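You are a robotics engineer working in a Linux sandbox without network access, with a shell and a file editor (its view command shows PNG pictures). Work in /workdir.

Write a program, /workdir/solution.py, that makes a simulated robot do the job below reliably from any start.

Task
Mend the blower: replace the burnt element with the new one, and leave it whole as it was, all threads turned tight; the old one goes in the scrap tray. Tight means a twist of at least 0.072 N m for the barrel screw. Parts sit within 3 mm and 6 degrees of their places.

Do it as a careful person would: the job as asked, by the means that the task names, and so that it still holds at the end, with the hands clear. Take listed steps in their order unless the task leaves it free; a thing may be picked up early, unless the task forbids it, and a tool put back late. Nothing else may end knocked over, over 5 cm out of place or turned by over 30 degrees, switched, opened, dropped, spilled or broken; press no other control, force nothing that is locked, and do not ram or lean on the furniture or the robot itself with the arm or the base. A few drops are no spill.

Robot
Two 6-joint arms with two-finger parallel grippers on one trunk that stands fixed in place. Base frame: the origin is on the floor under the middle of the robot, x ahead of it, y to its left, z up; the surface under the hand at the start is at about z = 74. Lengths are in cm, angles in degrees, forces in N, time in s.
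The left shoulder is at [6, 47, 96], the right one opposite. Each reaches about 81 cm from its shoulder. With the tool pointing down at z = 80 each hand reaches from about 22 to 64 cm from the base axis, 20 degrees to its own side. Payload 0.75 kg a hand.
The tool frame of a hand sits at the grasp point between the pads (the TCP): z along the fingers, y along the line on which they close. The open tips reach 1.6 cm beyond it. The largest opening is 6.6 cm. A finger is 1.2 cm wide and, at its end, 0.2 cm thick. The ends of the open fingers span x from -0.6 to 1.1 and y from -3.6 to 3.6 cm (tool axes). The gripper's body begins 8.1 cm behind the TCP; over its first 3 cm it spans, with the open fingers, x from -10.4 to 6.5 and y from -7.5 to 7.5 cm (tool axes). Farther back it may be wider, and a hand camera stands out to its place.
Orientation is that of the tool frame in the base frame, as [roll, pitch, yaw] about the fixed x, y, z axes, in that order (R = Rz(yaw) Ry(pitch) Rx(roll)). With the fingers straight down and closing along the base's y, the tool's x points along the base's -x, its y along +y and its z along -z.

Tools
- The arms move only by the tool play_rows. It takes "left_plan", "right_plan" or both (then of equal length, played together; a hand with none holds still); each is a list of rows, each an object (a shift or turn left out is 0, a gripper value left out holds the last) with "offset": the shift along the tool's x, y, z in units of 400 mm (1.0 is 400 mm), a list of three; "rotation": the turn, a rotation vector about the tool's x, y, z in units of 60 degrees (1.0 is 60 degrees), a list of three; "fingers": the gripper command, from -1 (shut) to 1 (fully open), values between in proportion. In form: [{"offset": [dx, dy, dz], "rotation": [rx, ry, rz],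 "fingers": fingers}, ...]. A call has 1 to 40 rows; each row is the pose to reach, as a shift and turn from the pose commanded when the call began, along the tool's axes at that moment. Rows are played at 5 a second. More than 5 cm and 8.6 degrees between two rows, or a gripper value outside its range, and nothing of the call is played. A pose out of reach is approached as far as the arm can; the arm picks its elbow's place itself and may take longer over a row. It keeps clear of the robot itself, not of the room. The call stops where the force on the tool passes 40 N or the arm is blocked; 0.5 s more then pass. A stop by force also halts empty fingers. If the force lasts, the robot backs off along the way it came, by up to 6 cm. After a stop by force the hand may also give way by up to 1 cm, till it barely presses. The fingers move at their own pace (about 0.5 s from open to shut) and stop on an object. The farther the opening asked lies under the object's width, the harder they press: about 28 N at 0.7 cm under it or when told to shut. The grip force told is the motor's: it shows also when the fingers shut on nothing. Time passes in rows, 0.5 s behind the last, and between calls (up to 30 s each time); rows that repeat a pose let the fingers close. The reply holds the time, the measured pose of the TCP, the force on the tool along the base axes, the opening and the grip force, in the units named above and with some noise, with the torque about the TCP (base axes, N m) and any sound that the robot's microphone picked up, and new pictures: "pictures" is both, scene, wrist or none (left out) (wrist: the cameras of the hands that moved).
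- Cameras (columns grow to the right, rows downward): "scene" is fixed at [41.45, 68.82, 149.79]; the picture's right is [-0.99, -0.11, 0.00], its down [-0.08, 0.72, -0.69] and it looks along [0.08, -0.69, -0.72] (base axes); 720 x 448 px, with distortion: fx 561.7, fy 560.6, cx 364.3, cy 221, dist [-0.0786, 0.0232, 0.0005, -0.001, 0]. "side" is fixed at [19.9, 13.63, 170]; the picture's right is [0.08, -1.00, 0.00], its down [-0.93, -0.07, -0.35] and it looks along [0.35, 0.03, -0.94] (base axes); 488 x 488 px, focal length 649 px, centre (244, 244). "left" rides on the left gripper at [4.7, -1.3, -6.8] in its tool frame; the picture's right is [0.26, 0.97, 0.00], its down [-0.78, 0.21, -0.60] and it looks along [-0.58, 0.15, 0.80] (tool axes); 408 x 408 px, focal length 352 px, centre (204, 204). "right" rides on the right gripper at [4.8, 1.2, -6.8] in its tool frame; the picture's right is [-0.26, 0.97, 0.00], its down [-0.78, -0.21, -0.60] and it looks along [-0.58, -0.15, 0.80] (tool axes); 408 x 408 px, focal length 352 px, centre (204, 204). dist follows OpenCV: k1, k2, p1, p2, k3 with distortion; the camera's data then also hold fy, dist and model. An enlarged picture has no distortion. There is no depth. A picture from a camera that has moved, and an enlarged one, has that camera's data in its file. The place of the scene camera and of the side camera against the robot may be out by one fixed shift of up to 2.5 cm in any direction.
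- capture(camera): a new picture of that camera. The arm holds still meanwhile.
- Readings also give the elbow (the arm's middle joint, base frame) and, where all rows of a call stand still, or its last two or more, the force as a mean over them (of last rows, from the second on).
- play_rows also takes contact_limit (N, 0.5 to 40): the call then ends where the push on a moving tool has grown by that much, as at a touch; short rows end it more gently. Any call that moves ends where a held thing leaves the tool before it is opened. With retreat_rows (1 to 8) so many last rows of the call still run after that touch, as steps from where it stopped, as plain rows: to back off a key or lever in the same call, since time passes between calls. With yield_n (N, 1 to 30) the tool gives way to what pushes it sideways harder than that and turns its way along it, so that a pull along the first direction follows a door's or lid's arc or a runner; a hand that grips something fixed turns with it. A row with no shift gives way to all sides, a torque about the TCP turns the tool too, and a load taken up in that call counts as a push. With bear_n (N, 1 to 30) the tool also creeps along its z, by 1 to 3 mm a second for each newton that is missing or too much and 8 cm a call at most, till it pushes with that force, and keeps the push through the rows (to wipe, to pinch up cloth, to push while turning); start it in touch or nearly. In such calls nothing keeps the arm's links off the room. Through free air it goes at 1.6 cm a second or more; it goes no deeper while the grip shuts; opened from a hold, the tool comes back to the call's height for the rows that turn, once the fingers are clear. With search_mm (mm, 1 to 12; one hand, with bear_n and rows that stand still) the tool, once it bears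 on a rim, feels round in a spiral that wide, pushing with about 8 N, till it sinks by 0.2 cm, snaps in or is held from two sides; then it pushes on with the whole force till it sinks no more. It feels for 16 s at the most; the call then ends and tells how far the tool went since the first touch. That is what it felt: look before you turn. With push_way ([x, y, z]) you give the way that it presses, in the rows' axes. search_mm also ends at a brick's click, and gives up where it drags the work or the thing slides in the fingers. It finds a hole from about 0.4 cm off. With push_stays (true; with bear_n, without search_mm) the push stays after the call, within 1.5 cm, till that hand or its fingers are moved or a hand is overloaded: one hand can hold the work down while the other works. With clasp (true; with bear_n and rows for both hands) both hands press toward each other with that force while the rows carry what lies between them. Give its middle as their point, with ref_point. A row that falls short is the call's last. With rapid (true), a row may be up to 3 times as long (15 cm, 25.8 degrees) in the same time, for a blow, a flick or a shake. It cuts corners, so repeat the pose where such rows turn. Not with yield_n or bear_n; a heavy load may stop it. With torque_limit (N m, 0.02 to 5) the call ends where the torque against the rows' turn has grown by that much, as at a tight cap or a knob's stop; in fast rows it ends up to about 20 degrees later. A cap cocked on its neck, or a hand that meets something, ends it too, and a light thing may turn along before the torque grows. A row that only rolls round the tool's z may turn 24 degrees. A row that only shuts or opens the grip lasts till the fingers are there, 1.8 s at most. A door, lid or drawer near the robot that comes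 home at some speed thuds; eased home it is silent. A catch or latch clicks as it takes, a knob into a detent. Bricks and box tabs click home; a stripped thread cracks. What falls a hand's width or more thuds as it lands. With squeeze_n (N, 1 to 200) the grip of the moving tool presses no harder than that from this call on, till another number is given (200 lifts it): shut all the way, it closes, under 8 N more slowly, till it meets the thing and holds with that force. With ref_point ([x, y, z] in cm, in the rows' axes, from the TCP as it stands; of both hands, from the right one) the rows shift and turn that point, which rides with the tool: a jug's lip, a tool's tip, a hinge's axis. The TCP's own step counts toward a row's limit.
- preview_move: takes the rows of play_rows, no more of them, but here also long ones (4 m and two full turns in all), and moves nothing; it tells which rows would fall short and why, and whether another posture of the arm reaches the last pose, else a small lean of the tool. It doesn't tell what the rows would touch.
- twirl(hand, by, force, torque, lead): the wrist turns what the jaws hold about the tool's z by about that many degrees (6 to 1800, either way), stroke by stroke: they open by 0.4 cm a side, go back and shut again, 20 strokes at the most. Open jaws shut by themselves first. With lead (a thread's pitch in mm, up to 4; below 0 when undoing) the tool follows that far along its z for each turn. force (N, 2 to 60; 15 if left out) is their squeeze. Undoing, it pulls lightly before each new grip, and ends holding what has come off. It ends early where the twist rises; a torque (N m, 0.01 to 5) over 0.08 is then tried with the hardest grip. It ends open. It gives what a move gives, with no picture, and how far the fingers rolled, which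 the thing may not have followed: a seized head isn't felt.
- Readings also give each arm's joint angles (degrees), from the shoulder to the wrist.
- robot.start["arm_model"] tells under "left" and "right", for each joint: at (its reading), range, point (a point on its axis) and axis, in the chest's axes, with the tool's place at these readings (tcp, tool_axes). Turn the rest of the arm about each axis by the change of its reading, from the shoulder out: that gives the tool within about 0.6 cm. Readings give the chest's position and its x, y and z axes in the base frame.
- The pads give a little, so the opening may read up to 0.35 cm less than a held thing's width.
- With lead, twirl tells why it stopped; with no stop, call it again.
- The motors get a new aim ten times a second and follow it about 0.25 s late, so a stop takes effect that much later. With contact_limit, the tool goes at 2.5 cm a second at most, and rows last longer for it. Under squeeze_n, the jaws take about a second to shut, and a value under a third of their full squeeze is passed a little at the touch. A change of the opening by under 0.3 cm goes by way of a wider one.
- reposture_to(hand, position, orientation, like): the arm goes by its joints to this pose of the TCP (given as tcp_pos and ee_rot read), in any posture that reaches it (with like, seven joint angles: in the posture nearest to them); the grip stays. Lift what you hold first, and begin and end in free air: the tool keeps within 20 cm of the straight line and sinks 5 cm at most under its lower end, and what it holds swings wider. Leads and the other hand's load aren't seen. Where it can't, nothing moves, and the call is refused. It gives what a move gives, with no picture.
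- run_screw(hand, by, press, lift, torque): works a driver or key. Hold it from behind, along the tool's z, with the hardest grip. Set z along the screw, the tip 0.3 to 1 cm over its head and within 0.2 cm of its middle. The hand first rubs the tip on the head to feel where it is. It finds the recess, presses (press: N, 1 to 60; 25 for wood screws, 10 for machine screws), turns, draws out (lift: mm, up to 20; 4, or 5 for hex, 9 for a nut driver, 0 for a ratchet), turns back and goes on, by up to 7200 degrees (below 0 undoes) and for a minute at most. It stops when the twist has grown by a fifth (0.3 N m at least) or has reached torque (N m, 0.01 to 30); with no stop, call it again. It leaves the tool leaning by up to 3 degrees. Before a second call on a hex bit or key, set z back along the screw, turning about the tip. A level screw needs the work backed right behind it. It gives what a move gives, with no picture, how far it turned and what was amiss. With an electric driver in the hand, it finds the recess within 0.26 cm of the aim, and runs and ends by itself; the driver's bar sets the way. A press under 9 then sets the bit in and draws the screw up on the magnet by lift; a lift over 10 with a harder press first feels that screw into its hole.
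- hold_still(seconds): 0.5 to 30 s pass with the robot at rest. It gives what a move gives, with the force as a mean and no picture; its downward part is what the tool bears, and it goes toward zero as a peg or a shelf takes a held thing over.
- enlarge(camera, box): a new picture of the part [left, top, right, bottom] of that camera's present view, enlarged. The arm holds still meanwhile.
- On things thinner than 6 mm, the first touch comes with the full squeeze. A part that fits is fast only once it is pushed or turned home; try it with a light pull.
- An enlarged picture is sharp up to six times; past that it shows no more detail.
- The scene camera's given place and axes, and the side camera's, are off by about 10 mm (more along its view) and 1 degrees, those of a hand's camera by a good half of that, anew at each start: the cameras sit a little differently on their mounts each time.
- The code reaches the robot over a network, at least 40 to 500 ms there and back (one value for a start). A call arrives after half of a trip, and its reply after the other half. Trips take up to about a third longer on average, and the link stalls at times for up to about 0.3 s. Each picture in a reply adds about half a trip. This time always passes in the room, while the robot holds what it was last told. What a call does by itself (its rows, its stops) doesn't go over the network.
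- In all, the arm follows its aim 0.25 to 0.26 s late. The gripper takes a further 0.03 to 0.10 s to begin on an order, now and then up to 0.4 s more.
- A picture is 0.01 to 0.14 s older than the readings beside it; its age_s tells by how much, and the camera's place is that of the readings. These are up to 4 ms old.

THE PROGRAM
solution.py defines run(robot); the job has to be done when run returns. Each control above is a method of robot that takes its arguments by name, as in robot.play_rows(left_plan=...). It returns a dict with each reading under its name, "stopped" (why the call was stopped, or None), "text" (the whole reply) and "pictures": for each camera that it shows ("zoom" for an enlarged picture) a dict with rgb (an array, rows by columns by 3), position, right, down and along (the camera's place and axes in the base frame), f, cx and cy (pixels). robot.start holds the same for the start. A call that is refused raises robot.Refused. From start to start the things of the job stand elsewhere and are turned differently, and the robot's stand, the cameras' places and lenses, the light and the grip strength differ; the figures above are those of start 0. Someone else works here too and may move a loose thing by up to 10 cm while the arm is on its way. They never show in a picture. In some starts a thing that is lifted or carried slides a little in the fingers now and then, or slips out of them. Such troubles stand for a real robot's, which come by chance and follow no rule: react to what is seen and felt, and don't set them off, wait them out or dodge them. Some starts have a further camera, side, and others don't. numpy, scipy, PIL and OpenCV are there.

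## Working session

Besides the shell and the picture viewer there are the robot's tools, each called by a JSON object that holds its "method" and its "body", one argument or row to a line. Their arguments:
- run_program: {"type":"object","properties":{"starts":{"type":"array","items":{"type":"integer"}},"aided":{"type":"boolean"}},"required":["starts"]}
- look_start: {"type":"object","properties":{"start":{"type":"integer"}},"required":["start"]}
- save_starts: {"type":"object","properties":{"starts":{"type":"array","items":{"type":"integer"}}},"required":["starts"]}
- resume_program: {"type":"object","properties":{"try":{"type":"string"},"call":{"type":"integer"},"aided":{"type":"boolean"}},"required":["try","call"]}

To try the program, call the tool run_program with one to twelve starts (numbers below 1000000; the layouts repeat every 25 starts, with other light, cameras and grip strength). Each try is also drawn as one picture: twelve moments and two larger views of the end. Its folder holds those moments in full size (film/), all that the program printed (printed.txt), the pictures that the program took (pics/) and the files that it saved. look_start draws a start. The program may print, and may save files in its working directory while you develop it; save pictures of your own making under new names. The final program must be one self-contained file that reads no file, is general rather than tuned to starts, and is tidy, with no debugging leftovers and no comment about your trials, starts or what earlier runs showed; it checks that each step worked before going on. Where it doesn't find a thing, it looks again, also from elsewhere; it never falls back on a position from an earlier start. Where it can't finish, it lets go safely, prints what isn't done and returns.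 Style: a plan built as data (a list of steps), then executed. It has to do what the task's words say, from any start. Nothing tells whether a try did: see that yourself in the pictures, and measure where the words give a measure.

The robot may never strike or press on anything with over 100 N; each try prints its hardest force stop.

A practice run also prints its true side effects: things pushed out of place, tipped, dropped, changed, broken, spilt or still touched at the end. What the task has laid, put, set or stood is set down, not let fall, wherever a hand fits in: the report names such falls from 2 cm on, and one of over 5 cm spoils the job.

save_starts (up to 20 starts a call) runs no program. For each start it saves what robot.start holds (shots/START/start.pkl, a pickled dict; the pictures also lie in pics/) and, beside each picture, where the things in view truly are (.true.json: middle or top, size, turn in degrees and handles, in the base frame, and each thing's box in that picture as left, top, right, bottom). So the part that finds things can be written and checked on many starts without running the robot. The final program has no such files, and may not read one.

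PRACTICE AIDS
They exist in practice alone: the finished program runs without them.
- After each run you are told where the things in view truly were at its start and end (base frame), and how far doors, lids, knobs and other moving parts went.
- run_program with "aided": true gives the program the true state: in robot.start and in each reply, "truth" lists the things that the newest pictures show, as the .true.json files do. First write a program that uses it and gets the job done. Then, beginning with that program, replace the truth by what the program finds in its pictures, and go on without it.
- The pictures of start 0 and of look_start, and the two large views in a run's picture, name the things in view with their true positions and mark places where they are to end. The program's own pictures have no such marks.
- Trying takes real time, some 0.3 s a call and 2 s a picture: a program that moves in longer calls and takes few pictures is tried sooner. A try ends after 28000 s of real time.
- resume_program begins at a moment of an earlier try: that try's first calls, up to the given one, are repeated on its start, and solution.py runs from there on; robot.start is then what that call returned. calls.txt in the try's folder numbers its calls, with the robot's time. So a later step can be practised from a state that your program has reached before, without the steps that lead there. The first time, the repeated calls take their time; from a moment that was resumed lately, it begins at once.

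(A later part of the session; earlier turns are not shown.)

{"method": "run_program", "body": {
  "starts": [51,52,53,54,58,63,67,70,71],
  "aided": true
}}

```text
start 51: the program ran to its end; ended at 1735 s after 1552 calls; force stops 0; side effects: none; picture: runs/069_start51/film.png
truly, at the start (base frame, cm): steel barrel middle [50.5, 19.0, 88.1], turned -90.0 degrees; heat guard middle [50.5, 19.0, 87.3], turned -90.0 degrees; new element middle [45.4, 9.4, 76.0], turned 97.0 degrees; nozzle middle [50.5, 19.0, 93.5], turned -90.0 degrees; scrap tray top [56.0, -11.0, 75.3], turned -90.0 degrees; cross screwdriver middle [39.0, -5.0, 76.4], turned 90.0 degrees; hand blower middle [54.2, 19.0, 79.8], turned -90.0 degrees; scrap tray middle [56.0, -11.0, 76.3], turned -90.0 degrees; blower kit board middle [49.0, 19.0, 74.9], turned -90.0 degrees
truly, at the end (base frame, cm): mica sleeve middle [50.6, 18.9, 87.3], turned -86.0 degrees; ceramic diffuser middle [50.6, 18.9, 90.4], turned -86.0 degrees; steel barrel middle [50.6, 18.9, 88.1], turned -89.0 degrees; heat guard middle [50.7, 18.9, 87.3], turned -93.0 degrees; new element middle [50.6, 19.0, 86.6], turned -90.0 degrees; barrel screw middle [50.6, 22.1, 84.4], turned -24.0 degrees; barrel screw middle [50.6, 15.9, 84.4], turned -112.0 degrees; nozzle middle [50.6, 18.9, 93.5], turned -92.0 degrees; burnt element middle [56.3, -11.3, 76.5], turned 0.0 degrees; scrap tray top [56.0, -11.0, 75.3], turned -90.0 degrees; hand blower middle [54.3, 19.0, 79.8], turned -90.0 degrees; blower kit board middle [49.0, 19.0, 74.9], turned -90.0 degrees; cross screwdriver middle [39.0, -4.9, 76.4], turned 90.0 degrees; scrap tray middle [56.0, -11.0, 76.3], turned -90.0 degrees
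@1433 Setback in 'put on guard': the guard is not where it was
@1552 The blower is mended.
@1552 END call 1552 real 1943 wall 15:35:33 cpu 192 cwd /workdir/runs/069_start51 MB 221 {'play_rows': [1188.0, 1507

start 52: the program ran to its end; ended at 1681 s after 1395 calls; force stops 0; side effects: none; picture: runs/069_start52/film.png
truly, at the start (base frame, cm): steel barrel middle [50.5, 19.0, 88.1], turned -90.0 degrees; heat guard middle [50.5, 19.0, 87.3], turned -90.0 degrees; new element middle [58.3, 8.6, 76.0], turned -179.0 degrees; nozzle middle [50.5, 19.0, 93.5], turned -90.0 degrees; scrap tray top [58.4, -4.3, 75.3], turned 7.0 degrees; cross screwdriver middle [39.0, -5.0, 76.4], turned 90.0 degrees; scrap tray middle [58.4, -4.3, 76.3], turned 7.0 degrees; hand blower middle [54.3, 19.0, 79.8], turned -90.0 degrees; blower kit board middle [49.0, 19.0, 74.9], turned -90.0 degrees
truly, at the end (base frame, cm): mica sleeve middle [52.4, 43.1, 77.8], turned -90.0 degrees; ceramic diffuser middle [52.5, 43.1, 80.9], turned -90.0 degrees; steel barrel middle [39.3, 36.1, 79.3], turned 180.0 degrees; heat guard middle [38.4, 55.0, 77.8], turned -90.0 degrees; new element middle [49.9, -17.2, 76.0], turned 120.0 degrees; nozzle middle [50.7, 55.0, 77.1], turned -90.0 degrees; burnt element middle [59.8, -3.6, 76.5], turned -129.0 degrees; scrap tray top [58.5, -4.4, 75.3], turned 7.0 degrees; hand blower middle [54.5, 18.8, 79.8], turned -90.0 degrees; blower kit board middle [49.1, 18.9, 74.9], turned -90.0 degrees; cross screwdriver middle [39.1, -5.0, 76.4], turned 90.0 degrees
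@872 Setback in 'put on new element': the new element does not go on
@1005 Setback in 'put on new element': the new element does not go on
@1115 Setback in 'put on new element': the new element does not go on
@1227 Setback in 'put on new element': the new element does not go on
@1358 Setback in 'put on new element': the new element does not go on
@1395 Not done: put on new element; put on sleeve; put on barrel; tighten 0; tighten 1; put back driver; put on guar
@1395 END call 1395 real 1935 wall 15:34:57 cpu 167 cwd /workdir/runs/069_start52 MB 231 {'play_rows': [1021.0, 1453

start 53: the program ran to its end; ended at 4885 s after 3450 calls; force stops 1, the hardest at 40 N; side effects: bl diffuser on the floor; picture: runs/069_start53/film.png
truly, at the start (base frame, cm): steel barrel middle [45.5, 19.0, 88.1], turned -90.0 degrees; heat guard middle [45.5, 19.0, 87.3], turned -90.0 degrees; new element middle [44.6, 29.0, 76.0], turned 48.0 degrees; nozzle middle [45.5, 19.0, 93.5], turned -90.0 degrees; scrap tray top [51.5, -6.7, 75.3], turned 111.0 degrees; cross screwdriver middle [34.0, -5.0, 76.4], turned 90.0 degrees; scrap tray middle [51.5, -6.7, 76.3], turned 111.0 degrees; hand blower middle [49.3, 19.0, 79.8], turned -90.0 degrees; blower kit board middle [44.0, 19.0, 74.9], turned -90.0 degrees
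truly, at the end (base frame, cm): mica sleeve middle [39.9, 5.6, 76.3], turned 98.0 degrees; steel barrel middle [44.4, 11.8, 76.5], turned -85.0 degrees; heat guard middle [36.9, 20.4, 78.0], turned -22.0 degrees; new element middle [38.7, 5.4, 76.2], turned 98.0 degrees; barrel screw middle [43.8, 29.5, 75.2], turned -14.0 degrees; nozzle middle [51.5, 55.0, 77.1], turned -90.0 degrees; burnt element middle [51.6, -7.0, 76.5], turned 14.0 degrees; scrap tray top [51.5, -6.7, 75.3], turned 111.0 degrees; hand blower middle [48.3, 22.6, 80.4], turned -11.0 degrees; blower kit board middle [44.1, 19.0, 74.9], turned -90.0 degrees; cross screwdriver middle [34.1, -5.0, 76.4], turned 90.0 degrees; scrap tray middle [51.5, -6.7, 76.3], turned 111.0 degrees
@1420 Setback in 'tighten 1': the left arm stopped in row 3 (left hand): the force on the tool passed its limit at 4
@1574 Setback in 'tighten 1': there is no free way for the left hand
@2189 Setback in 'tighten 1': screw 2 does not come to its end
@2814 Setback in 'tighten 1': screw 2 does not come to its end
...
@3368 Setback in 'put on guard': the blower is not to be seen
@3421 Setback in 'put on guard': the blower is not to be seen
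@3450 Not done: put on guard; put on nozzle; clear hands
@3450 END call 3450 real 4847 wall 16:23:58 cpu 821 cwd /workdir/runs/069_start53 MB 247 {'play_rows': [2551.0, 3480

start 54: the program ran to its end; ended at 1308 s after 1083 calls; force stops 5, the hardest at 46 N; side effects: none; picture: runs/069_start54/film.png
truly, at the start (base frame, cm): steel barrel middle [40.5, 14.0, 88.1], turned -90.0 degrees; heat guard middle [40.5, 14.0, 87.3], turned -90.0 degrees; new element middle [43.0, -1.7, 76.0], turned 32.0 degrees; nozzle middle [40.5, 14.0, 93.5], turned -90.0 degrees; scrap tray top [44.7, -11.0, 75.3], turned 3.0 degrees; hand blower middle [44.2, 14.0, 79.8], turned -90.0 degrees; cross screwdriver middle [29.0, -10.0, 76.4], turned 90.0 degrees; blower kit board middle [39.0, 14.0, 74.9], turned -90.0 degrees; scrap tray middle [44.7, -11.0, 76.3], turned 3.0 degrees; blower leaflet middle [74.1, 6.2, 87.3], turned -106.0 degrees
truly, at the end (base frame, cm): mica sleeve middle [50.5, 34.2, 77.8], turned -89.0 degrees; ceramic diffuser middle [50.5, 34.2, 80.9], turned -90.0 degrees; steel barrel middle [29.1, 30.9, 79.3], turned 180.0 degrees; heat guard middle [40.5, 44.2, 77.8], turned -90.0 degrees; new element middle [43.1, -1.7, 76.0], turned 32.0 degrees; barrel screw middle [32.3, 30.8, 75.7], turned 12.0 degrees; nozzle middle [50.6, 50.1, 77.1], turned -90.0 degrees; burnt element middle [44.3, -11.2, 76.5], turned -89.0 degrees; scrap tray top [44.7, -11.0, 75.3], turned 3.0 degrees; hand blower middle [44.3, 14.0, 79.8], turned -90.0 degrees; cross screwdriver middle [29.0, -9.7, 76.4], turned 90.0 degrees; blower kit board middle [39.0, 14.0, 74.9], turned -90.0 degrees; scrap tray middle [44.7, -11.0, 76.3], turned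 3.0 degrees
@481 Setback in 'undo 1': there is no free way for the right hand
@964 Setback in 'put on new element': the right arm stopped in row 1 (right hand): the force on the tool passed its
@993 Setback in 'put on new element': the right arm stopped in row 1 (right hand): the force on the tool passed its
@1020 Setback in 'put on new element': the right arm stopped in row 1 (right hand): the force on the tool passed its
@1046 Setback in 'put on new element': the right arm stopped in row 1 (right hand): the force on the tool passed its
@1075 Setback in 'put on new element': the right arm stopped in row 1 (right hand): the force on the tool passed its
@1083 Not done: put on new element; put on sleeve; put on barrel; tighten 0; tighten 1; put back driver; put on guar
@1083 END call 1083 real 1476 wall 15:27:44 cpu 143 cwd /workdir/runs/069_start54 MB 224 {'play_rows': [823.0, 1144.

start 58: the program ran to its end; ended at 2492 s after 1878 calls; force stops 0; side effects: none; picture: runs/069_start58/film.png
truly, at the start (base frame, cm): steel barrel middle [45.5, 9.0, 88.1], turned -90.0 degrees; heat guard middle [45.5, 9.0, 87.3], turned -90.0 degrees; new element middle [56.6, -13.9, 76.0], turned 81.0 degrees; nozzle middle [45.5, 9.0, 93.5], turned -90.0 degrees; scrap tray top [46.7, -15.0, 75.3], turned 169.0 degrees; cross screwdriver middle [34.0, -15.0, 76.4], turned 90.0 degrees; scrap tray middle [46.7, -15.0, 76.3], turned 169.0 degrees; hand blower middle [49.3, 9.0, 79.8], turned -90.0 degrees; blower kit board middle [44.0, 9.0, 74.9], turned -90.0 degrees; white probe lead middle [59.0, 76.9, 74.3]; red heater lead middle [59.0, 67.0, 74.3]
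truly, at the end (base frame, cm): ceramic diffuser middle [45.6, 8.9, 90.4], turned -89.0 degrees; steel barrel middle [45.6, 8.8, 88.1], turned -90.0 degrees; heat guard middle [45.6, 8.8, 87.3], turned -90.0 degrees; new element middle [45.6, 8.9, 86.6], turned 87.0 degrees; barrel screw middle [45.6, 5.8, 84.4], turned -155.0 degrees; nozzle middle [45.6, 8.8, 93.5], turned -90.0 degrees; burnt element middle [46.5, -14.3, 76.4], turned -100.0 degrees; scrap tray top [46.7, -15.1, 75.3], turned 169.0 degrees; cross screwdriver middle [34.2, -15.1, 76.4], turned 89.0 degrees; hand blower middle [49.4, 8.9, 79.8], turned -90.0 degrees; scrap tray middle [46.7, -15.1, 76.3], turned 169.0 degrees; blower kit board middle [44.0, 8.9, 74.9], turned -90.0 degrees
@1878 The blower is mended.
@1878 END call 1878 real 2683 wall 15:47:23 cpu 232 cwd /workdir/runs/069_start58 MB 226 {'play_rows': [1450.0, 2111

start 63: the program ran to its end; ended at 2216 s after 1634 calls; force stops 0; side effects: none; picture: runs/069_start63/film.png
truly, at the start (base frame, cm): steel barrel middle [50.5, 14.0, 88.1], turned -90.0 degrees; heat guard middle [50.5, 14.0, 87.3], turned -90.0 degrees; new element middle [46.2, 3.1, 76.0], turned 36.0 degrees; nozzle middle [50.5, 14.0, 93.5], turned -90.0 degrees; scrap tray top [54.6, -10.4, 75.3], turned -95.0 degrees; cross screwdriver middle [39.0, -10.0, 76.4], turned 90.0 degrees; hand blower middle [54.2, 14.0, 79.8], turned -90.0 degrees; blower kit board middle [49.0, 14.0, 74.9], turned -90.0 degrees; scrap tray middle [54.6, -10.4, 76.3], turned -95.0 degrees
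truly, at the end (base frame, cm): mica sleeve middle [50.8, 13.8, 87.3], turned -96.0 degrees; ceramic diffuser middle [50.8, 13.8, 90.4], turned -97.0 degrees; steel barrel middle [50.8, 13.8, 88.1], turned -90.0 degrees; heat guard middle [50.9, 13.7, 87.3], turned -90.0 degrees; new element middle [50.8, 13.8, 86.6], turned -87.0 degrees; nozzle middle [50.8, 13.8, 93.5], turned -89.0 degrees; burnt element middle [55.1, -10.7, 76.5], turned 1.0 degrees; scrap tray top [54.7, -10.5, 75.3], turned -95.0 degrees; cross screwdriver middle [39.2, -10.0, 76.4], turned 90.0 degrees; hand blower middle [54.5, 13.8, 79.8], turned -90.0 degrees; blower kit board middle [49.1, 13.9, 74.9], turned -90.0 degrees; scrap tray middle [54.7, -10.5, 76.3], turned -95.0 degrees
@1634 The blower is mended.
@1634 END call 1634 real 2341 wall 15:41:43 cpu 186 cwd /workdir/runs/069_start63 MB 223 {'play_rows': [1268.0, 1833

start 67: the program ran to its end; ended at 1640 s after 1469 calls; force stops 0; side effects: none; picture: runs/069_start67/film.png
truly, at the start (base frame, cm): steel barrel middle [45.5, 9.0, 88.1], turned -90.0 degrees; heat guard middle [45.5, 9.0, 87.3], turned -90.0 degrees; new element middle [54.3, -2.8, 76.0], turned 64.0 degrees; nozzle middle [45.5, 9.0, 93.5], turned -90.0 degrees; scrap tray top [51.0, -21.0, 75.3], turned -90.0 degrees; cross screwdriver middle [34.0, -15.0, 76.4], turned 90.0 degrees; hand blower middle [49.3, 9.0, 79.8], turned -90.0 degrees; blower kit board middle [44.0, 9.0, 74.9], turned -90.0 degrees; scrap tray middle [51.0, -21.0, 76.3], turned -90.0 degrees
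truly, at the end (base frame, cm): ceramic diffuser middle [45.7, 8.8, 90.4], turned -96.0 degrees; steel barrel middle [45.6, 8.8, 88.1], turned -90.0 degrees; heat guard middle [45.7, 8.8, 87.3], turned -90.0 degrees; new element middle [45.7, 8.9, 86.6], turned 86.0 degrees; barrel screw middle [45.7, 5.8, 84.4], turned -84.0 degrees; nozzle middle [45.6, 8.8, 93.5], turned -100.0 degrees; burnt element middle [50.8, -21.4, 76.5], turned 0.0 degrees; scrap tray top [51.1, -21.0, 75.3], turned -90.0 degrees; cross screwdriver middle [34.2, -14.8, 76.4], turned 89.0 degrees; hand blower middle [49.4, 8.9, 79.8], turned -90.0 degrees; scrap tray middle [51.1, -21.0, 76.3], turned -90.0 degrees; blower kit board middle [44.1, 9.0, 74.9], turned -90.0 degrees
@1469 The blower is mended.
@1469 END call 1469 real 1967 wall 15:35:28 cpu 165 cwd /workdir/runs/069_start67 MB 223 {'play_rows': [1153.0, 1589

start 70: the program ran to its end; ended at 3519 s after 2888 calls; force stops 0; side effects: none; picture: runs/069_start70/film.png
truly, at the start (base frame, cm): steel barrel middle [40.5, 14.0, 88.1], turned -90.0 degrees; heat guard middle [40.5, 14.0, 87.3], turned -90.0 degrees; new element middle [52.4, 1.7, 76.0], turned 65.0 degrees; nozzle middle [40.5, 14.0, 93.5], turned -90.0 degrees; scrap tray top [46.0, -16.0, 75.3], turned -90.0 degrees; cross screwdriver middle [29.0, -10.0, 76.4], turned 90.0 degrees; scrap tray middle [46.0, -16.0, 76.3], turned -90.0 degrees; hand blower middle [44.3, 14.0, 79.8], turned -90.0 degrees; blower kit board middle [39.0, 14.0, 74.9], turned -90.0 degrees; blower leaflet middle [72.7, 4.8, 87.3], turned -81.0 degrees
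truly, at the end (base frame, cm): mica sleeve middle [40.5, 14.0, 87.3], turned -96.0 degrees; ceramic diffuser middle [40.5, 14.0, 90.4], turned -99.0 degrees; steel barrel middle [44.1, 23.3, 77.3], turned -20.0 degrees; heat guard middle [40.4, 13.9, 87.3], turned -90.0 degrees; new element middle [40.4, 14.0, 86.6], turned 86.0 degrees; barrel screw middle [41.1, 22.1, 75.2], turned 144.0 degrees; barrel screw middle [51.5, 24.1, 75.2], turned -18.0 degrees; nozzle middle [40.4, 13.8, 93.4], turned -90.0 degrees; burnt element middle [46.1, -16.3, 76.5], turned 0.0 degrees; scrap tray top [46.3, -16.0, 75.3], turned -90.0 degrees; hand blower middle [44.2, 14.0, 79.8], turned -90.0 degrees; cross screwdriver middle [29.1, -9.9, 76.4], turned 89.0 degrees; blower kit board middle [39.1, 13.9, 74.9], turned -90.0 degrees; scrap tray middle [46.3, -16.0, 76.3], turned -90.0 degrees
@632 Setback in 'put on new element': the new element does not show in the jaws
@1104 Setback in 'tighten 0': there is no free way for the right hand
@2008 Setback in 'tighten 1': there is no free way for the right hand
@2595 Setback in 'put on guard': the guard is not where it was
...
@2827 Setback in 'put on nozzle': the nozzle does not go home
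@2854 Setback in 'put on nozzle': the nozzle does not go home
@2888 The blower is mended.
@2888 END call 2888 real 3490 wall 16:02:14 cpu 398 cwd /workdir/runs/069_start70 MB 243 {'play_rows': [2124.0, 2638

start 71: the program ran to its end; ended at 2082 s after 1662 calls; force stops 0; side effects: none; picture: runs/069_start71/film.png
truly, at the start (base frame, cm): steel barrel middle [40.5, 19.0, 88.1], turned -90.0 degrees; heat guard middle [40.5, 19.0, 87.3], turned -90.0 degrees; new element middle [33.7, 29.0, 76.0], turned 153.0 degrees; nozzle middle [40.5, 19.0, 93.5], turned -90.0 degrees; scrap tray top [46.0, -11.0, 75.3], turned -90.0 degrees; cross screwdriver middle [29.0, -5.0, 76.4], turned 90.0 degrees; hand blower middle [44.2, 19.0, 79.8], turned -90.0 degrees; scrap tray middle [46.0, -11.0, 76.3], turned -90.0 degrees; blower kit board middle [39.0, 19.0, 74.9], turned -90.0 degrees
truly, at the end (base frame, cm): ceramic diffuser middle [40.7, 18.7, 90.4], turned -89.0 degrees; steel barrel middle [40.7, 18.7, 88.1], turned -90.0 degrees; heat guard middle [40.7, 18.8, 87.3], turned -90.0 degrees; new element middle [40.7, 18.8, 86.6], turned 93.0 degrees; barrel screw middle [40.7, 15.7, 84.4], turned 102.0 degrees; nozzle middle [40.7, 18.7, 93.6], turned -90.0 degrees; burnt element middle [45.9, -11.3, 76.5], turned 1.0 degrees; scrap tray top [46.0, -11.1, 75.3], turned -90.0 degrees; hand blower middle [44.5, 18.8, 79.8], turned -90.0 degrees; blower kit board middle [39.1, 18.9, 74.9], turned -90.0 degrees; cross screwdriver middle [29.1, -5.0, 76.4], turned 89.0 degrees; scrap tray middle [46.0, -11.1, 76.3], turned -90.0 degrees
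@246 Setback in 'undo 0': there is no free way for the right hand
@547 Setback in 'undo 1': there is no free way for the right hand
@799 Setback in 'undo 1': there is no free way for the right hand
@1662 The blower is mended.
@1662 END call 1662 real 2358 wall 15:42:27 cpu 245 cwd /workdir/runs/069_start71 MB 221 {'play_rows': [1220.0, 1786
```

```bash
cd /workdir && wc -l dev/src/* && cat dev/src/a_motion.py dev/src/b_arm.py
```

```text
   211 dev/src/a_motion.py
   207 dev/src/b_arm.py
   118 dev/src/c_shapes.py
   120 dev/src/d_models.py
   182 dev/src/e_vision.py
   262 dev/src/f_world.py
    67 dev/src/g_room.py
   217 dev/src/h_look.py
   329 dev/src/i_hands.py
   375 dev/src/j_job.py
  2088 total
"""Mends the hand blower: strips it, swaps the burnt element and builds it up again.

Lengths are in cm and angles in degrees. Poses are (position, rotation matrix) in the base frame.
"""
import collections
import functools
import itertools

import cv2
import numpy as np
from scipy.spatial import cKDTree
from scipy.spatial.transform import Rotation

UPRIGHT = X, Y, Z = np.eye(3)
ORIGIN = np.zeros(3)


class Trouble(Exception):
    """A step did not work. It may name steps that have to be done before it is tried again."""

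    def __init__(self, what, first=()):
        super().__init__(what)
        self.first = first


# ---------------------------------------------------------------- geometry

def vec(*values):
    return np.array(values, float)


def norm(v):
    return float(np.linalg.norm(v))


def unit(v):
    v = np.asarray(v, float)
    return v / np.maximum(np.linalg.norm(v, axis=-1, keepdims=True), 1e-9)


def turn(rotvec):
    """The matrix of a rotation vector."""
    return cv2.Rodrigues(np.radians(np.asarray(rotvec, float)))[0]


def rotvec(R):
    return Rotation.from_matrix(R).as_rotvec(degrees=True)


def orthonormal(R):
    u, _, v = np.linalg.svd(np.asarray(R, float))
    return u @ v


def frame(z, x):
    """Axes with this z, and an x as near to the given one as can be."""
    z = unit(z)
    x = unit(x - z * np.dot(x, z))
    return np.array([x, np.cross(z, x), z]).T


def swing(a, b):
    """The smallest rotation that takes direction a to direction b."""
    a, b = unit(a), unit(b)
    axis = np.cross(a, b)
    return turn(unit(axis) * np.degrees(np.arctan2(norm(axis), a @ b)))


def angle_between(a, b):
    return float(np.degrees(np.arccos(np.clip(unit(a) @ unit(b), -1, 1))))


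def along(line, way):
    """That direction of a line which is nearer to the given way."""
    return line if line @ way >= 0 else -line


def heading(angle):
    return vec(np.cos(np.radians(angle)), np.sin(np.radians(angle)), 0)


def bearing(v):
    return float(np.degrees(np.arctan2(v[1], v[0])))


def wrap(angle, period=360):
    return (angle + period / 2) % period - period / 2


def downward(camera_side):
    """Fingers straight down, with the hand camera toward this bearing."""
    return frame(-Z, heading(camera_side))


# ---------------------------------------------------------------- arms

# What is learnt of an arm: its joints' zero offsets, their flex under weight,
# the place of the camera on the hand, and a local shift and turn of the hand.
OFFSETS, FLEX, MOUNT, LOCAL = (slice(k, k + 6) for k in (0, 6, 12, 18))
ARM_ERRORS = 24


class Link:
    """Passes calls on to the robot, and keeps the newest readings and what was heard."""

    def __init__(self, robot):
        self.robot = robot
        self.readings = robot.start
        self.sounds = []

    def call(self, name, **arguments):
        try:
            reply = getattr(self.robot, name)(**arguments)
        except self.robot.Refused as refusal:
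            raise Trouble(f"a call was refused: {refusal}") from refusal
        if "left_tcp_pos" in reply:
            self.readings = reply
        self.sounds += [line for line in reply["text"].splitlines() if line.startswith("heard")]
        return reply

    def heard(self, sound):
        return any(sound in line for line in self.sounds)


class Chain:
    """Kinematics of the six joints of an arm."""

    JOINTS = [0, 1, 3, 4, 5, 6]

    def __init__(self, start, side):
        model = start["arm_model"][side]
        chest = np.array(start["chest position"], float).round(0)
        self.home = np.array(model["at"])[self.JOINTS]
        self.limits = np.array(model["range"])[self.JOINTS]
        self.points = np.array(model["point"])[self.JOINTS] + chest
        self.axes = unit(np.array(model["axis"])[self.JOINTS])
        self.tcp = np.array(model["tcp"]) + chest
        self.tool_axes = orthonormal(np.array(model["tool_axes"]).T)
        self.shoulder, elbow, wrist = self.points[[1, 2, 4]]
        self.wrist = self.tool_axes.T @ (wrist - self.tcp)
        self.lengths = norm(elbow - self.shoulder), norm(wrist - elbow)
        self.zeros = np.zeros(6)
        self.zeros[:3] = self.home[:3] - vec(self.axes[0, 2] * bearing(wrist - self.shoulder),
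                                             0, angle_between(elbow - self.shoulder, wrist - elbow))
        self.zeros[1] -= np.degrees(np.arctan2((elbow - self.shoulder) @ heading(bearing(wrist - self.shoulder)),
                                               (elbow - self.shoulder)[2]))

    def links(self, q):
        """The tool's pose, and a point on and the direction of each joint's axis."""
        R, t, points, axes = np.eye(3), np.zeros(3), [], []
        for point, axis, angle in zip(self.points, self.axes, q - self.home):
            points.append(R @ point + t)
            axes.append(R @ axis)
            step = turn(axis * angle)
            t = t + R @ (point - step @ point)
            R = R @ step
        return R @ self.tcp + t, R @ self.tool_axes, np.array(points), np.array(axes)

    def forward(self, q):
        return self.links(q)[:2]

    def jacobian(self, q):
        p, _, points, axes = self.links(q)
        return np.vstack([np.radians(np.cross(axes, p - points).T), axes.T])

    def solve(self, p, R, near=None):
        """Joint angles for a pose, elbow up; None if it is out of reach.

        Of the two wrist postures it takes the one nearer to the given angles, else the unflipped.
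        """
        wrist = p + R @ self.wrist - self.shoulder
        reach = norm(wrist)
        upper, fore = self.lengths
        if not 20 < reach < upper + fore - 0.02:
            return None
        bend = np.degrees(np.arccos((reach ** 2 - upper ** 2 - fore ** 2) / (2 * upper * fore)))
        lift = np.degrees(np.arctan2(wrist[2], np.hypot(*wrist[:2]))
                          + np.arcsin(fore * np.sin(np.radians(bend)) / reach))
        q = vec(self.axes[0, 2] * bearing(wrist), 90 - lift, bend, 0, 0, 0) + self.zeros
        _, plain, _, axes = self.links(q)
        basis = frame(axes[3], np.cross(axes[4], axes[3]))
        M = basis.T @ R @ plain.T @ basis
        first, pitch = np.degrees([np.arctan2(M[1, 2], M[0, 2]), np.arccos(np.clip(M[2, 2], -1, 1))])
        last = np.degrees(np.arctan2(M[2, 1], -M[2, 0])) * np.sign(axes[5] @ axes[3])
        postures = [vec(first, pitch, last), vec(wrap(first + 180), -pitch, wrap(last + 180))]
        if near is None:
            q[3:] = min(postures, key=lambda w: abs(w[0]))
        else:
            postures = [near[3:] + wrap(w - near[3:]) for w in postures]
            q[3:] = min(postures, key=lambda w: norm(w - near[3:]))
        return self.polish(p, R, q)

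    def polish(self, p, R, q, damping=1e-5):
        for _ in range(2):
            at, axes = self.forward(q)
            J = self.jacobian(q)
            q = q + np.linalg.solve(J.T @ J + damping * np.eye(6),
                                    J.T @ np.r_[p - at, rotvec(R @ axes.T)])
        return q

    def allows(self, q, margin=3):
        return q is not None and bool(np.all(q > self.limits[:, 0] + margin)
                                      and np.all(q < self.limits[:, 1] - margin))

    def gravity(self, q):
        """The weight that each joint bears, as a lever arm of the hand's weight."""
        p, R, points, axes = self.links(q)
        masses = [(1, 1.2, (points[1] + points[2]) / 2), (2, 1.0, (points[2] + points[4]) / 2),
                  (5, 1.0, p + R @ vec(-1.5, 0, -12))]
        return np.array([sum(mass * axes[j] @ np.cross(at - points[j], -Z)
                             for last, mass, at in masses if j <= last) for j in range(6)])


class Arm:
    """One arm, moved in true poses: its readings are corrected by what its camera has seen.

    The joints trail their command by the sag under gravity and by a band of friction.
    The arm tracks that lead and adds it to what it commands.
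    """

    SAG = vec(0, -0.013, -0.0104, -0.01, -0.012, 0)
    FRICTION = vec(0.15, 0.27, 0.3, 0.18, 0.24, 0.18)
    FRICTION_UNDER_LOAD = vec(0, 0.0056, 0.0035, 0, 0.005, 0)
    OPENING = 6.6

    def __init__(self, link, side):
        self.link, self.side = link, side
        self.chain = Chain(link.robot.start, side)
        self.play_state = np.zeros(6)
        self.errors = np.zeros(ARM_ERRORS)

    def read(self, name):
        return self.link.readings[f"{self.side}_{name}"]

    @property
    def gap(self):
        return self.read("finger_gap")

    @property
    def q(self):
        """The joint angles as read, refined with the pose as read."""
        coarse = np.array(self.read("joint angles"))[Chain.JOINTS]
        p, R = self.chain.forward(coarse)
        axes = Rotation.from_euler("xyz", self.read("ee_rot"), degrees=True).as_matrix()
        weight = vec(5, 5, 5, 1, 1, 1)
        J = self.chain.jacobian(coarse) * weight[:, None]
        miss = np.r_[self.read("tcp_pos") - p, rotvec(axes @ R.T)] * weight
        return coarse + np.linalg.solve(J.T @ J + np.eye(6), J.T @ miss)

    def pose_at(self, q, errors=None):
        errors = self.errors if errors is None else errors
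        p, R = self.chain.forward(q + errors[OFFSETS] + errors[FLEX] * self.chain.gravity(q))
        return p + errors[LOCAL][:3], turn(errors[LOCAL][3:]) @ R

    def pose(self):
        return self.pose_at(self.q)

    def point(self, in_tool):
        p, R = self.pose()
        return p + R @ in_tool

    def joints_for(self, p, R, near=None):
        """The readings at which the tool truly has this pose; None if it cannot."""
        errors = self.errors
        q = self.chain.solve(p - errors[LOCAL][:3], turn(-errors[LOCAL][3:]) @ R, near)
        if q is None:
            return None
        q = q - errors[OFFSETS] - errors[FLEX] * self.chain.gravity(q)
        return q if self.chain.allows(q) and q[2] > 14 else None

    def reach(self, p, R, near=None):
        q = self.joints_for(p, R, near)
        if q is None:
            raise Trouble(f"the {self.side} arm cannot reach {np.round(p, 1)}")
        return q

    def leaned(self, p, R, about):
        """The axes nearest to R with which a point of the tool reaches p.

        The wrist has to stay within reach of the shoulder, and of the elbow at its lowest.
        """
        chain, offsets = self.chain, self.errors[OFFSETS]
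        (upper, fore), outward = chain.lengths, p + R @ (chain.wrist - about) - chain.shoulder
        lowest = chain.limits[1, 1] - 4.2 + offsets[1] - chain.zeros[1]
        bounds = [(chain.shoulder, (upper + fore) * np.cos(np.radians(19 + offsets[2]) / 2) - 0.12)]
        if angle_between(outward, Z) > lowest:
            bounds.append((chain.shoulder + upper * turn(unit(np.cross(Z, outward)) * lowest) @ Z, fore))
        for centre, most in bounds:
            lever, back = R @ (chain.wrist - about), centre - p
            cosine = (back @ back + lever @ lever - most ** 2) / (2 * norm(back) * norm(lever))
            spare = np.degrees(np.arccos(np.clip(cosine, -1, 1))) - angle_between(lever, back)
            R = turn(unit(np.cross(lever, back)) * max(-spare, 0)) @ R
        return R

    def lead(self, q):
        """The middle and the half width of the band in which the command may lie at rest."""
        weight = self.chain.gravity(q)
        return self.SAG * weight, self.FRICTION + self.FRICTION_UNDER_LOAD * np.abs(weight)

    def command(self, q, play_state):
        sag, band = self.lead(q)
        return q + sag + band * play_state

    def send(self, rows, **options):
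        """Plays rows, and returns whether they ended on the torque; any other stop is a trouble."""
        stop = self.link.call("play_rows", **{f"{self.side}_plan": rows}, **options)["stopped"]
        if stop:
            sag, band = self.lead(self.q)
            self.play_state = np.clip(-sag / band, -1.2, 1.2)
            if "torque grew" not in stop:
                raise Trouble(f"the {self.side} arm {stop}")
        return bool(stop)

    def play(self, path, free=True, boost=1.0):
        """Plays one call along these joint angles. Not free: the tool may lean on something."""
        start = self.q
        origin, axes = last = self.chain.forward(self.command(start, self.play_state))
        state = np.clip(self.play_state, -1.3, 1.3) if free else self.play_state
        anchor, rows = start, []
        for q in path:
            moves = np.abs(q - anchor) > 0.03
            way = np.sign(q - anchor)
            state = np.where(moves & (state * way < 1), state + boost * (way - state), state)
            anchor = np.where(moves, q, anchor)
            p, R = self.chain.forward(self.command(q, state))
            spin = rotvec(last[1].T @ R)
            parts = int(np.ceil(max(norm(p - last[0]) / 4.8, norm(spin) / 8.3, 1e-6)))
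            for share in np.arange(1, parts + 1) / parts:
                rows.append({"offset": (axes.T @ (last[0] + (p - last[0]) * share - origin) / 40).tolist(),
                             "rotation": (rotvec(axes.T @ last[1] @ turn(spin * share)) / 60).tolist()})
            last = p, R
        self.send(rows)
        end = self.q
        self.play_state = state + (path[-1] - end) / self.lead(end)[1]
        if free:
            driven = (np.abs(end - start) > 0.15) & (np.abs(state) > 0.5) | (np.ptp(path, axis=0) > 1)
            self.play_state = np.where(driven, 0.7 * np.sign(state) + 0.3 * self.play_state, self.play_state)
            self.play_state = np.clip(self.play_state, -1.5, 1.5)

    def follow(self, path):
        """Plays a path of any length."""
        for part in np.array_split(np.array(path), int(np.ceil(len(path) / 22))):
            self.play(list(part))

    def line(self, p, R, about, step):
        """A joint path on which a point of the tool goes straight to p."""
        q = self.q
        p0, R0 = self.pose_at(q)
        p0 = p0 + R0 @ about
        spin = rotvec(R @ R0.T)
        count = int(np.ceil(max(norm(p - p0) / step, norm(spin) / 6.5, 1e-6)))
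        path = []
        for share in np.arange(1, count + 1) / count:
            at = p0 + (p - p0) * share
            axes = self.leaned(at, turn(spin * share) @ R0, about)
            q = self.reach(at - axes @ about, axes, q)
            path.append(q)
        return path

    def move(self, p, R, about=ORIGIN, step=3.0):
        self.follow(self.line(p, R, about, step))

    def sweep(self, target):
        """Goes to these joint angles, all joints together."""
        q = self.q
        probes = [self.chain.forward(q + (target - q) * share) for share in np.linspace(0, 1, 13)]
        pace = max(max(norm(a[0] - b[0]) / 3.4, norm(rotvec(a[1].T @ b[1])) / 6.5)
                   for a, b in zip(probes, probes[1:]))
        count = int(np.ceil(12 * pace + 1e-6))
        self.follow([q + (target - q) * k / count for k in range(1, count + 1)])

    def nudge(self, p, R, about=ORIGIN, free=True):
        """One small step that puts a point of the tool at p, with as few joints as it takes."""
        q = self.q
        at, axes = self.pose_at(q)
        R, lever = self.leaned(p, R, about), axes @ about
        J = self.chain.jacobian(q)
        J[:3] += np.radians(np.cross(J[3:].T, lever).T)
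        weight = vec(1, 1, 0.5, 0.06, 0.06, 0.06)
        miss = np.r_[p - at - lever, rotvec(R @ axes.T)] * weight
        J = J * weight[:, None]
        used = np.ones(6, bool)
        while True:
            step = np.zeros(6)
            step[used] = np.linalg.solve(J[:, used].T @ J[:, used] + 4e-4 * np.eye(used.sum()), J[:, used].T @ miss)
            slight = np.where(used, np.abs(step) * np.maximum(np.linalg.norm(J, axis=0), 0.2), np.inf)
            if slight.min() > 0.045 or used.sum() == 1:
                break
            used[slight.argmin()] = False
        self.play([q + step], free, boost=0.8)

    def push(self, by):
        """Sends the tool this much beyond where it is, whatever holds it; returns how far it went."""
        p, R = self.pose()
        self.nudge(p + by, R, free=False)
        return (self.pose()[0] - p) @ unit(by)

    def settle(self, p, R, about=ORIGIN, within=0.08, tries=8):
        """Brings a point of the tool to p, within this distance sideways."""
        R = self.leaned(p, R, about)
        for _ in range(tries):
            at, axes = self.pose()
            miss = p - at - axes @ about
            if norm(miss[:2]) < within and abs(miss[2]) < 0.12 + within and norm(rotvec(R @ axes.T)) < 1.2:
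                break
            self.nudge(p, R, about)

    def go(self, p, R, about=ORIGIN, within=0.15, step=3.0):
        self.move(p, R, about, step)
        self.settle(p, R, about, within)

    def roll(self, by, step=22, **options):
        """Turns the last joint alone; positive is clockwise, seen from behind the hand."""
        count = int(np.ceil(abs(by) / step + 1e-6))
        return self.send([{"rotation": [0, 0, by * k / count / 60]} for k in range(1, count + 1)], **options)

    def set_fingers(self, opening, rows=2, **options):
        self.send([{"fingers": 2 * min(opening / self.OPENING, 1) - 1}] * rows, **options)
```

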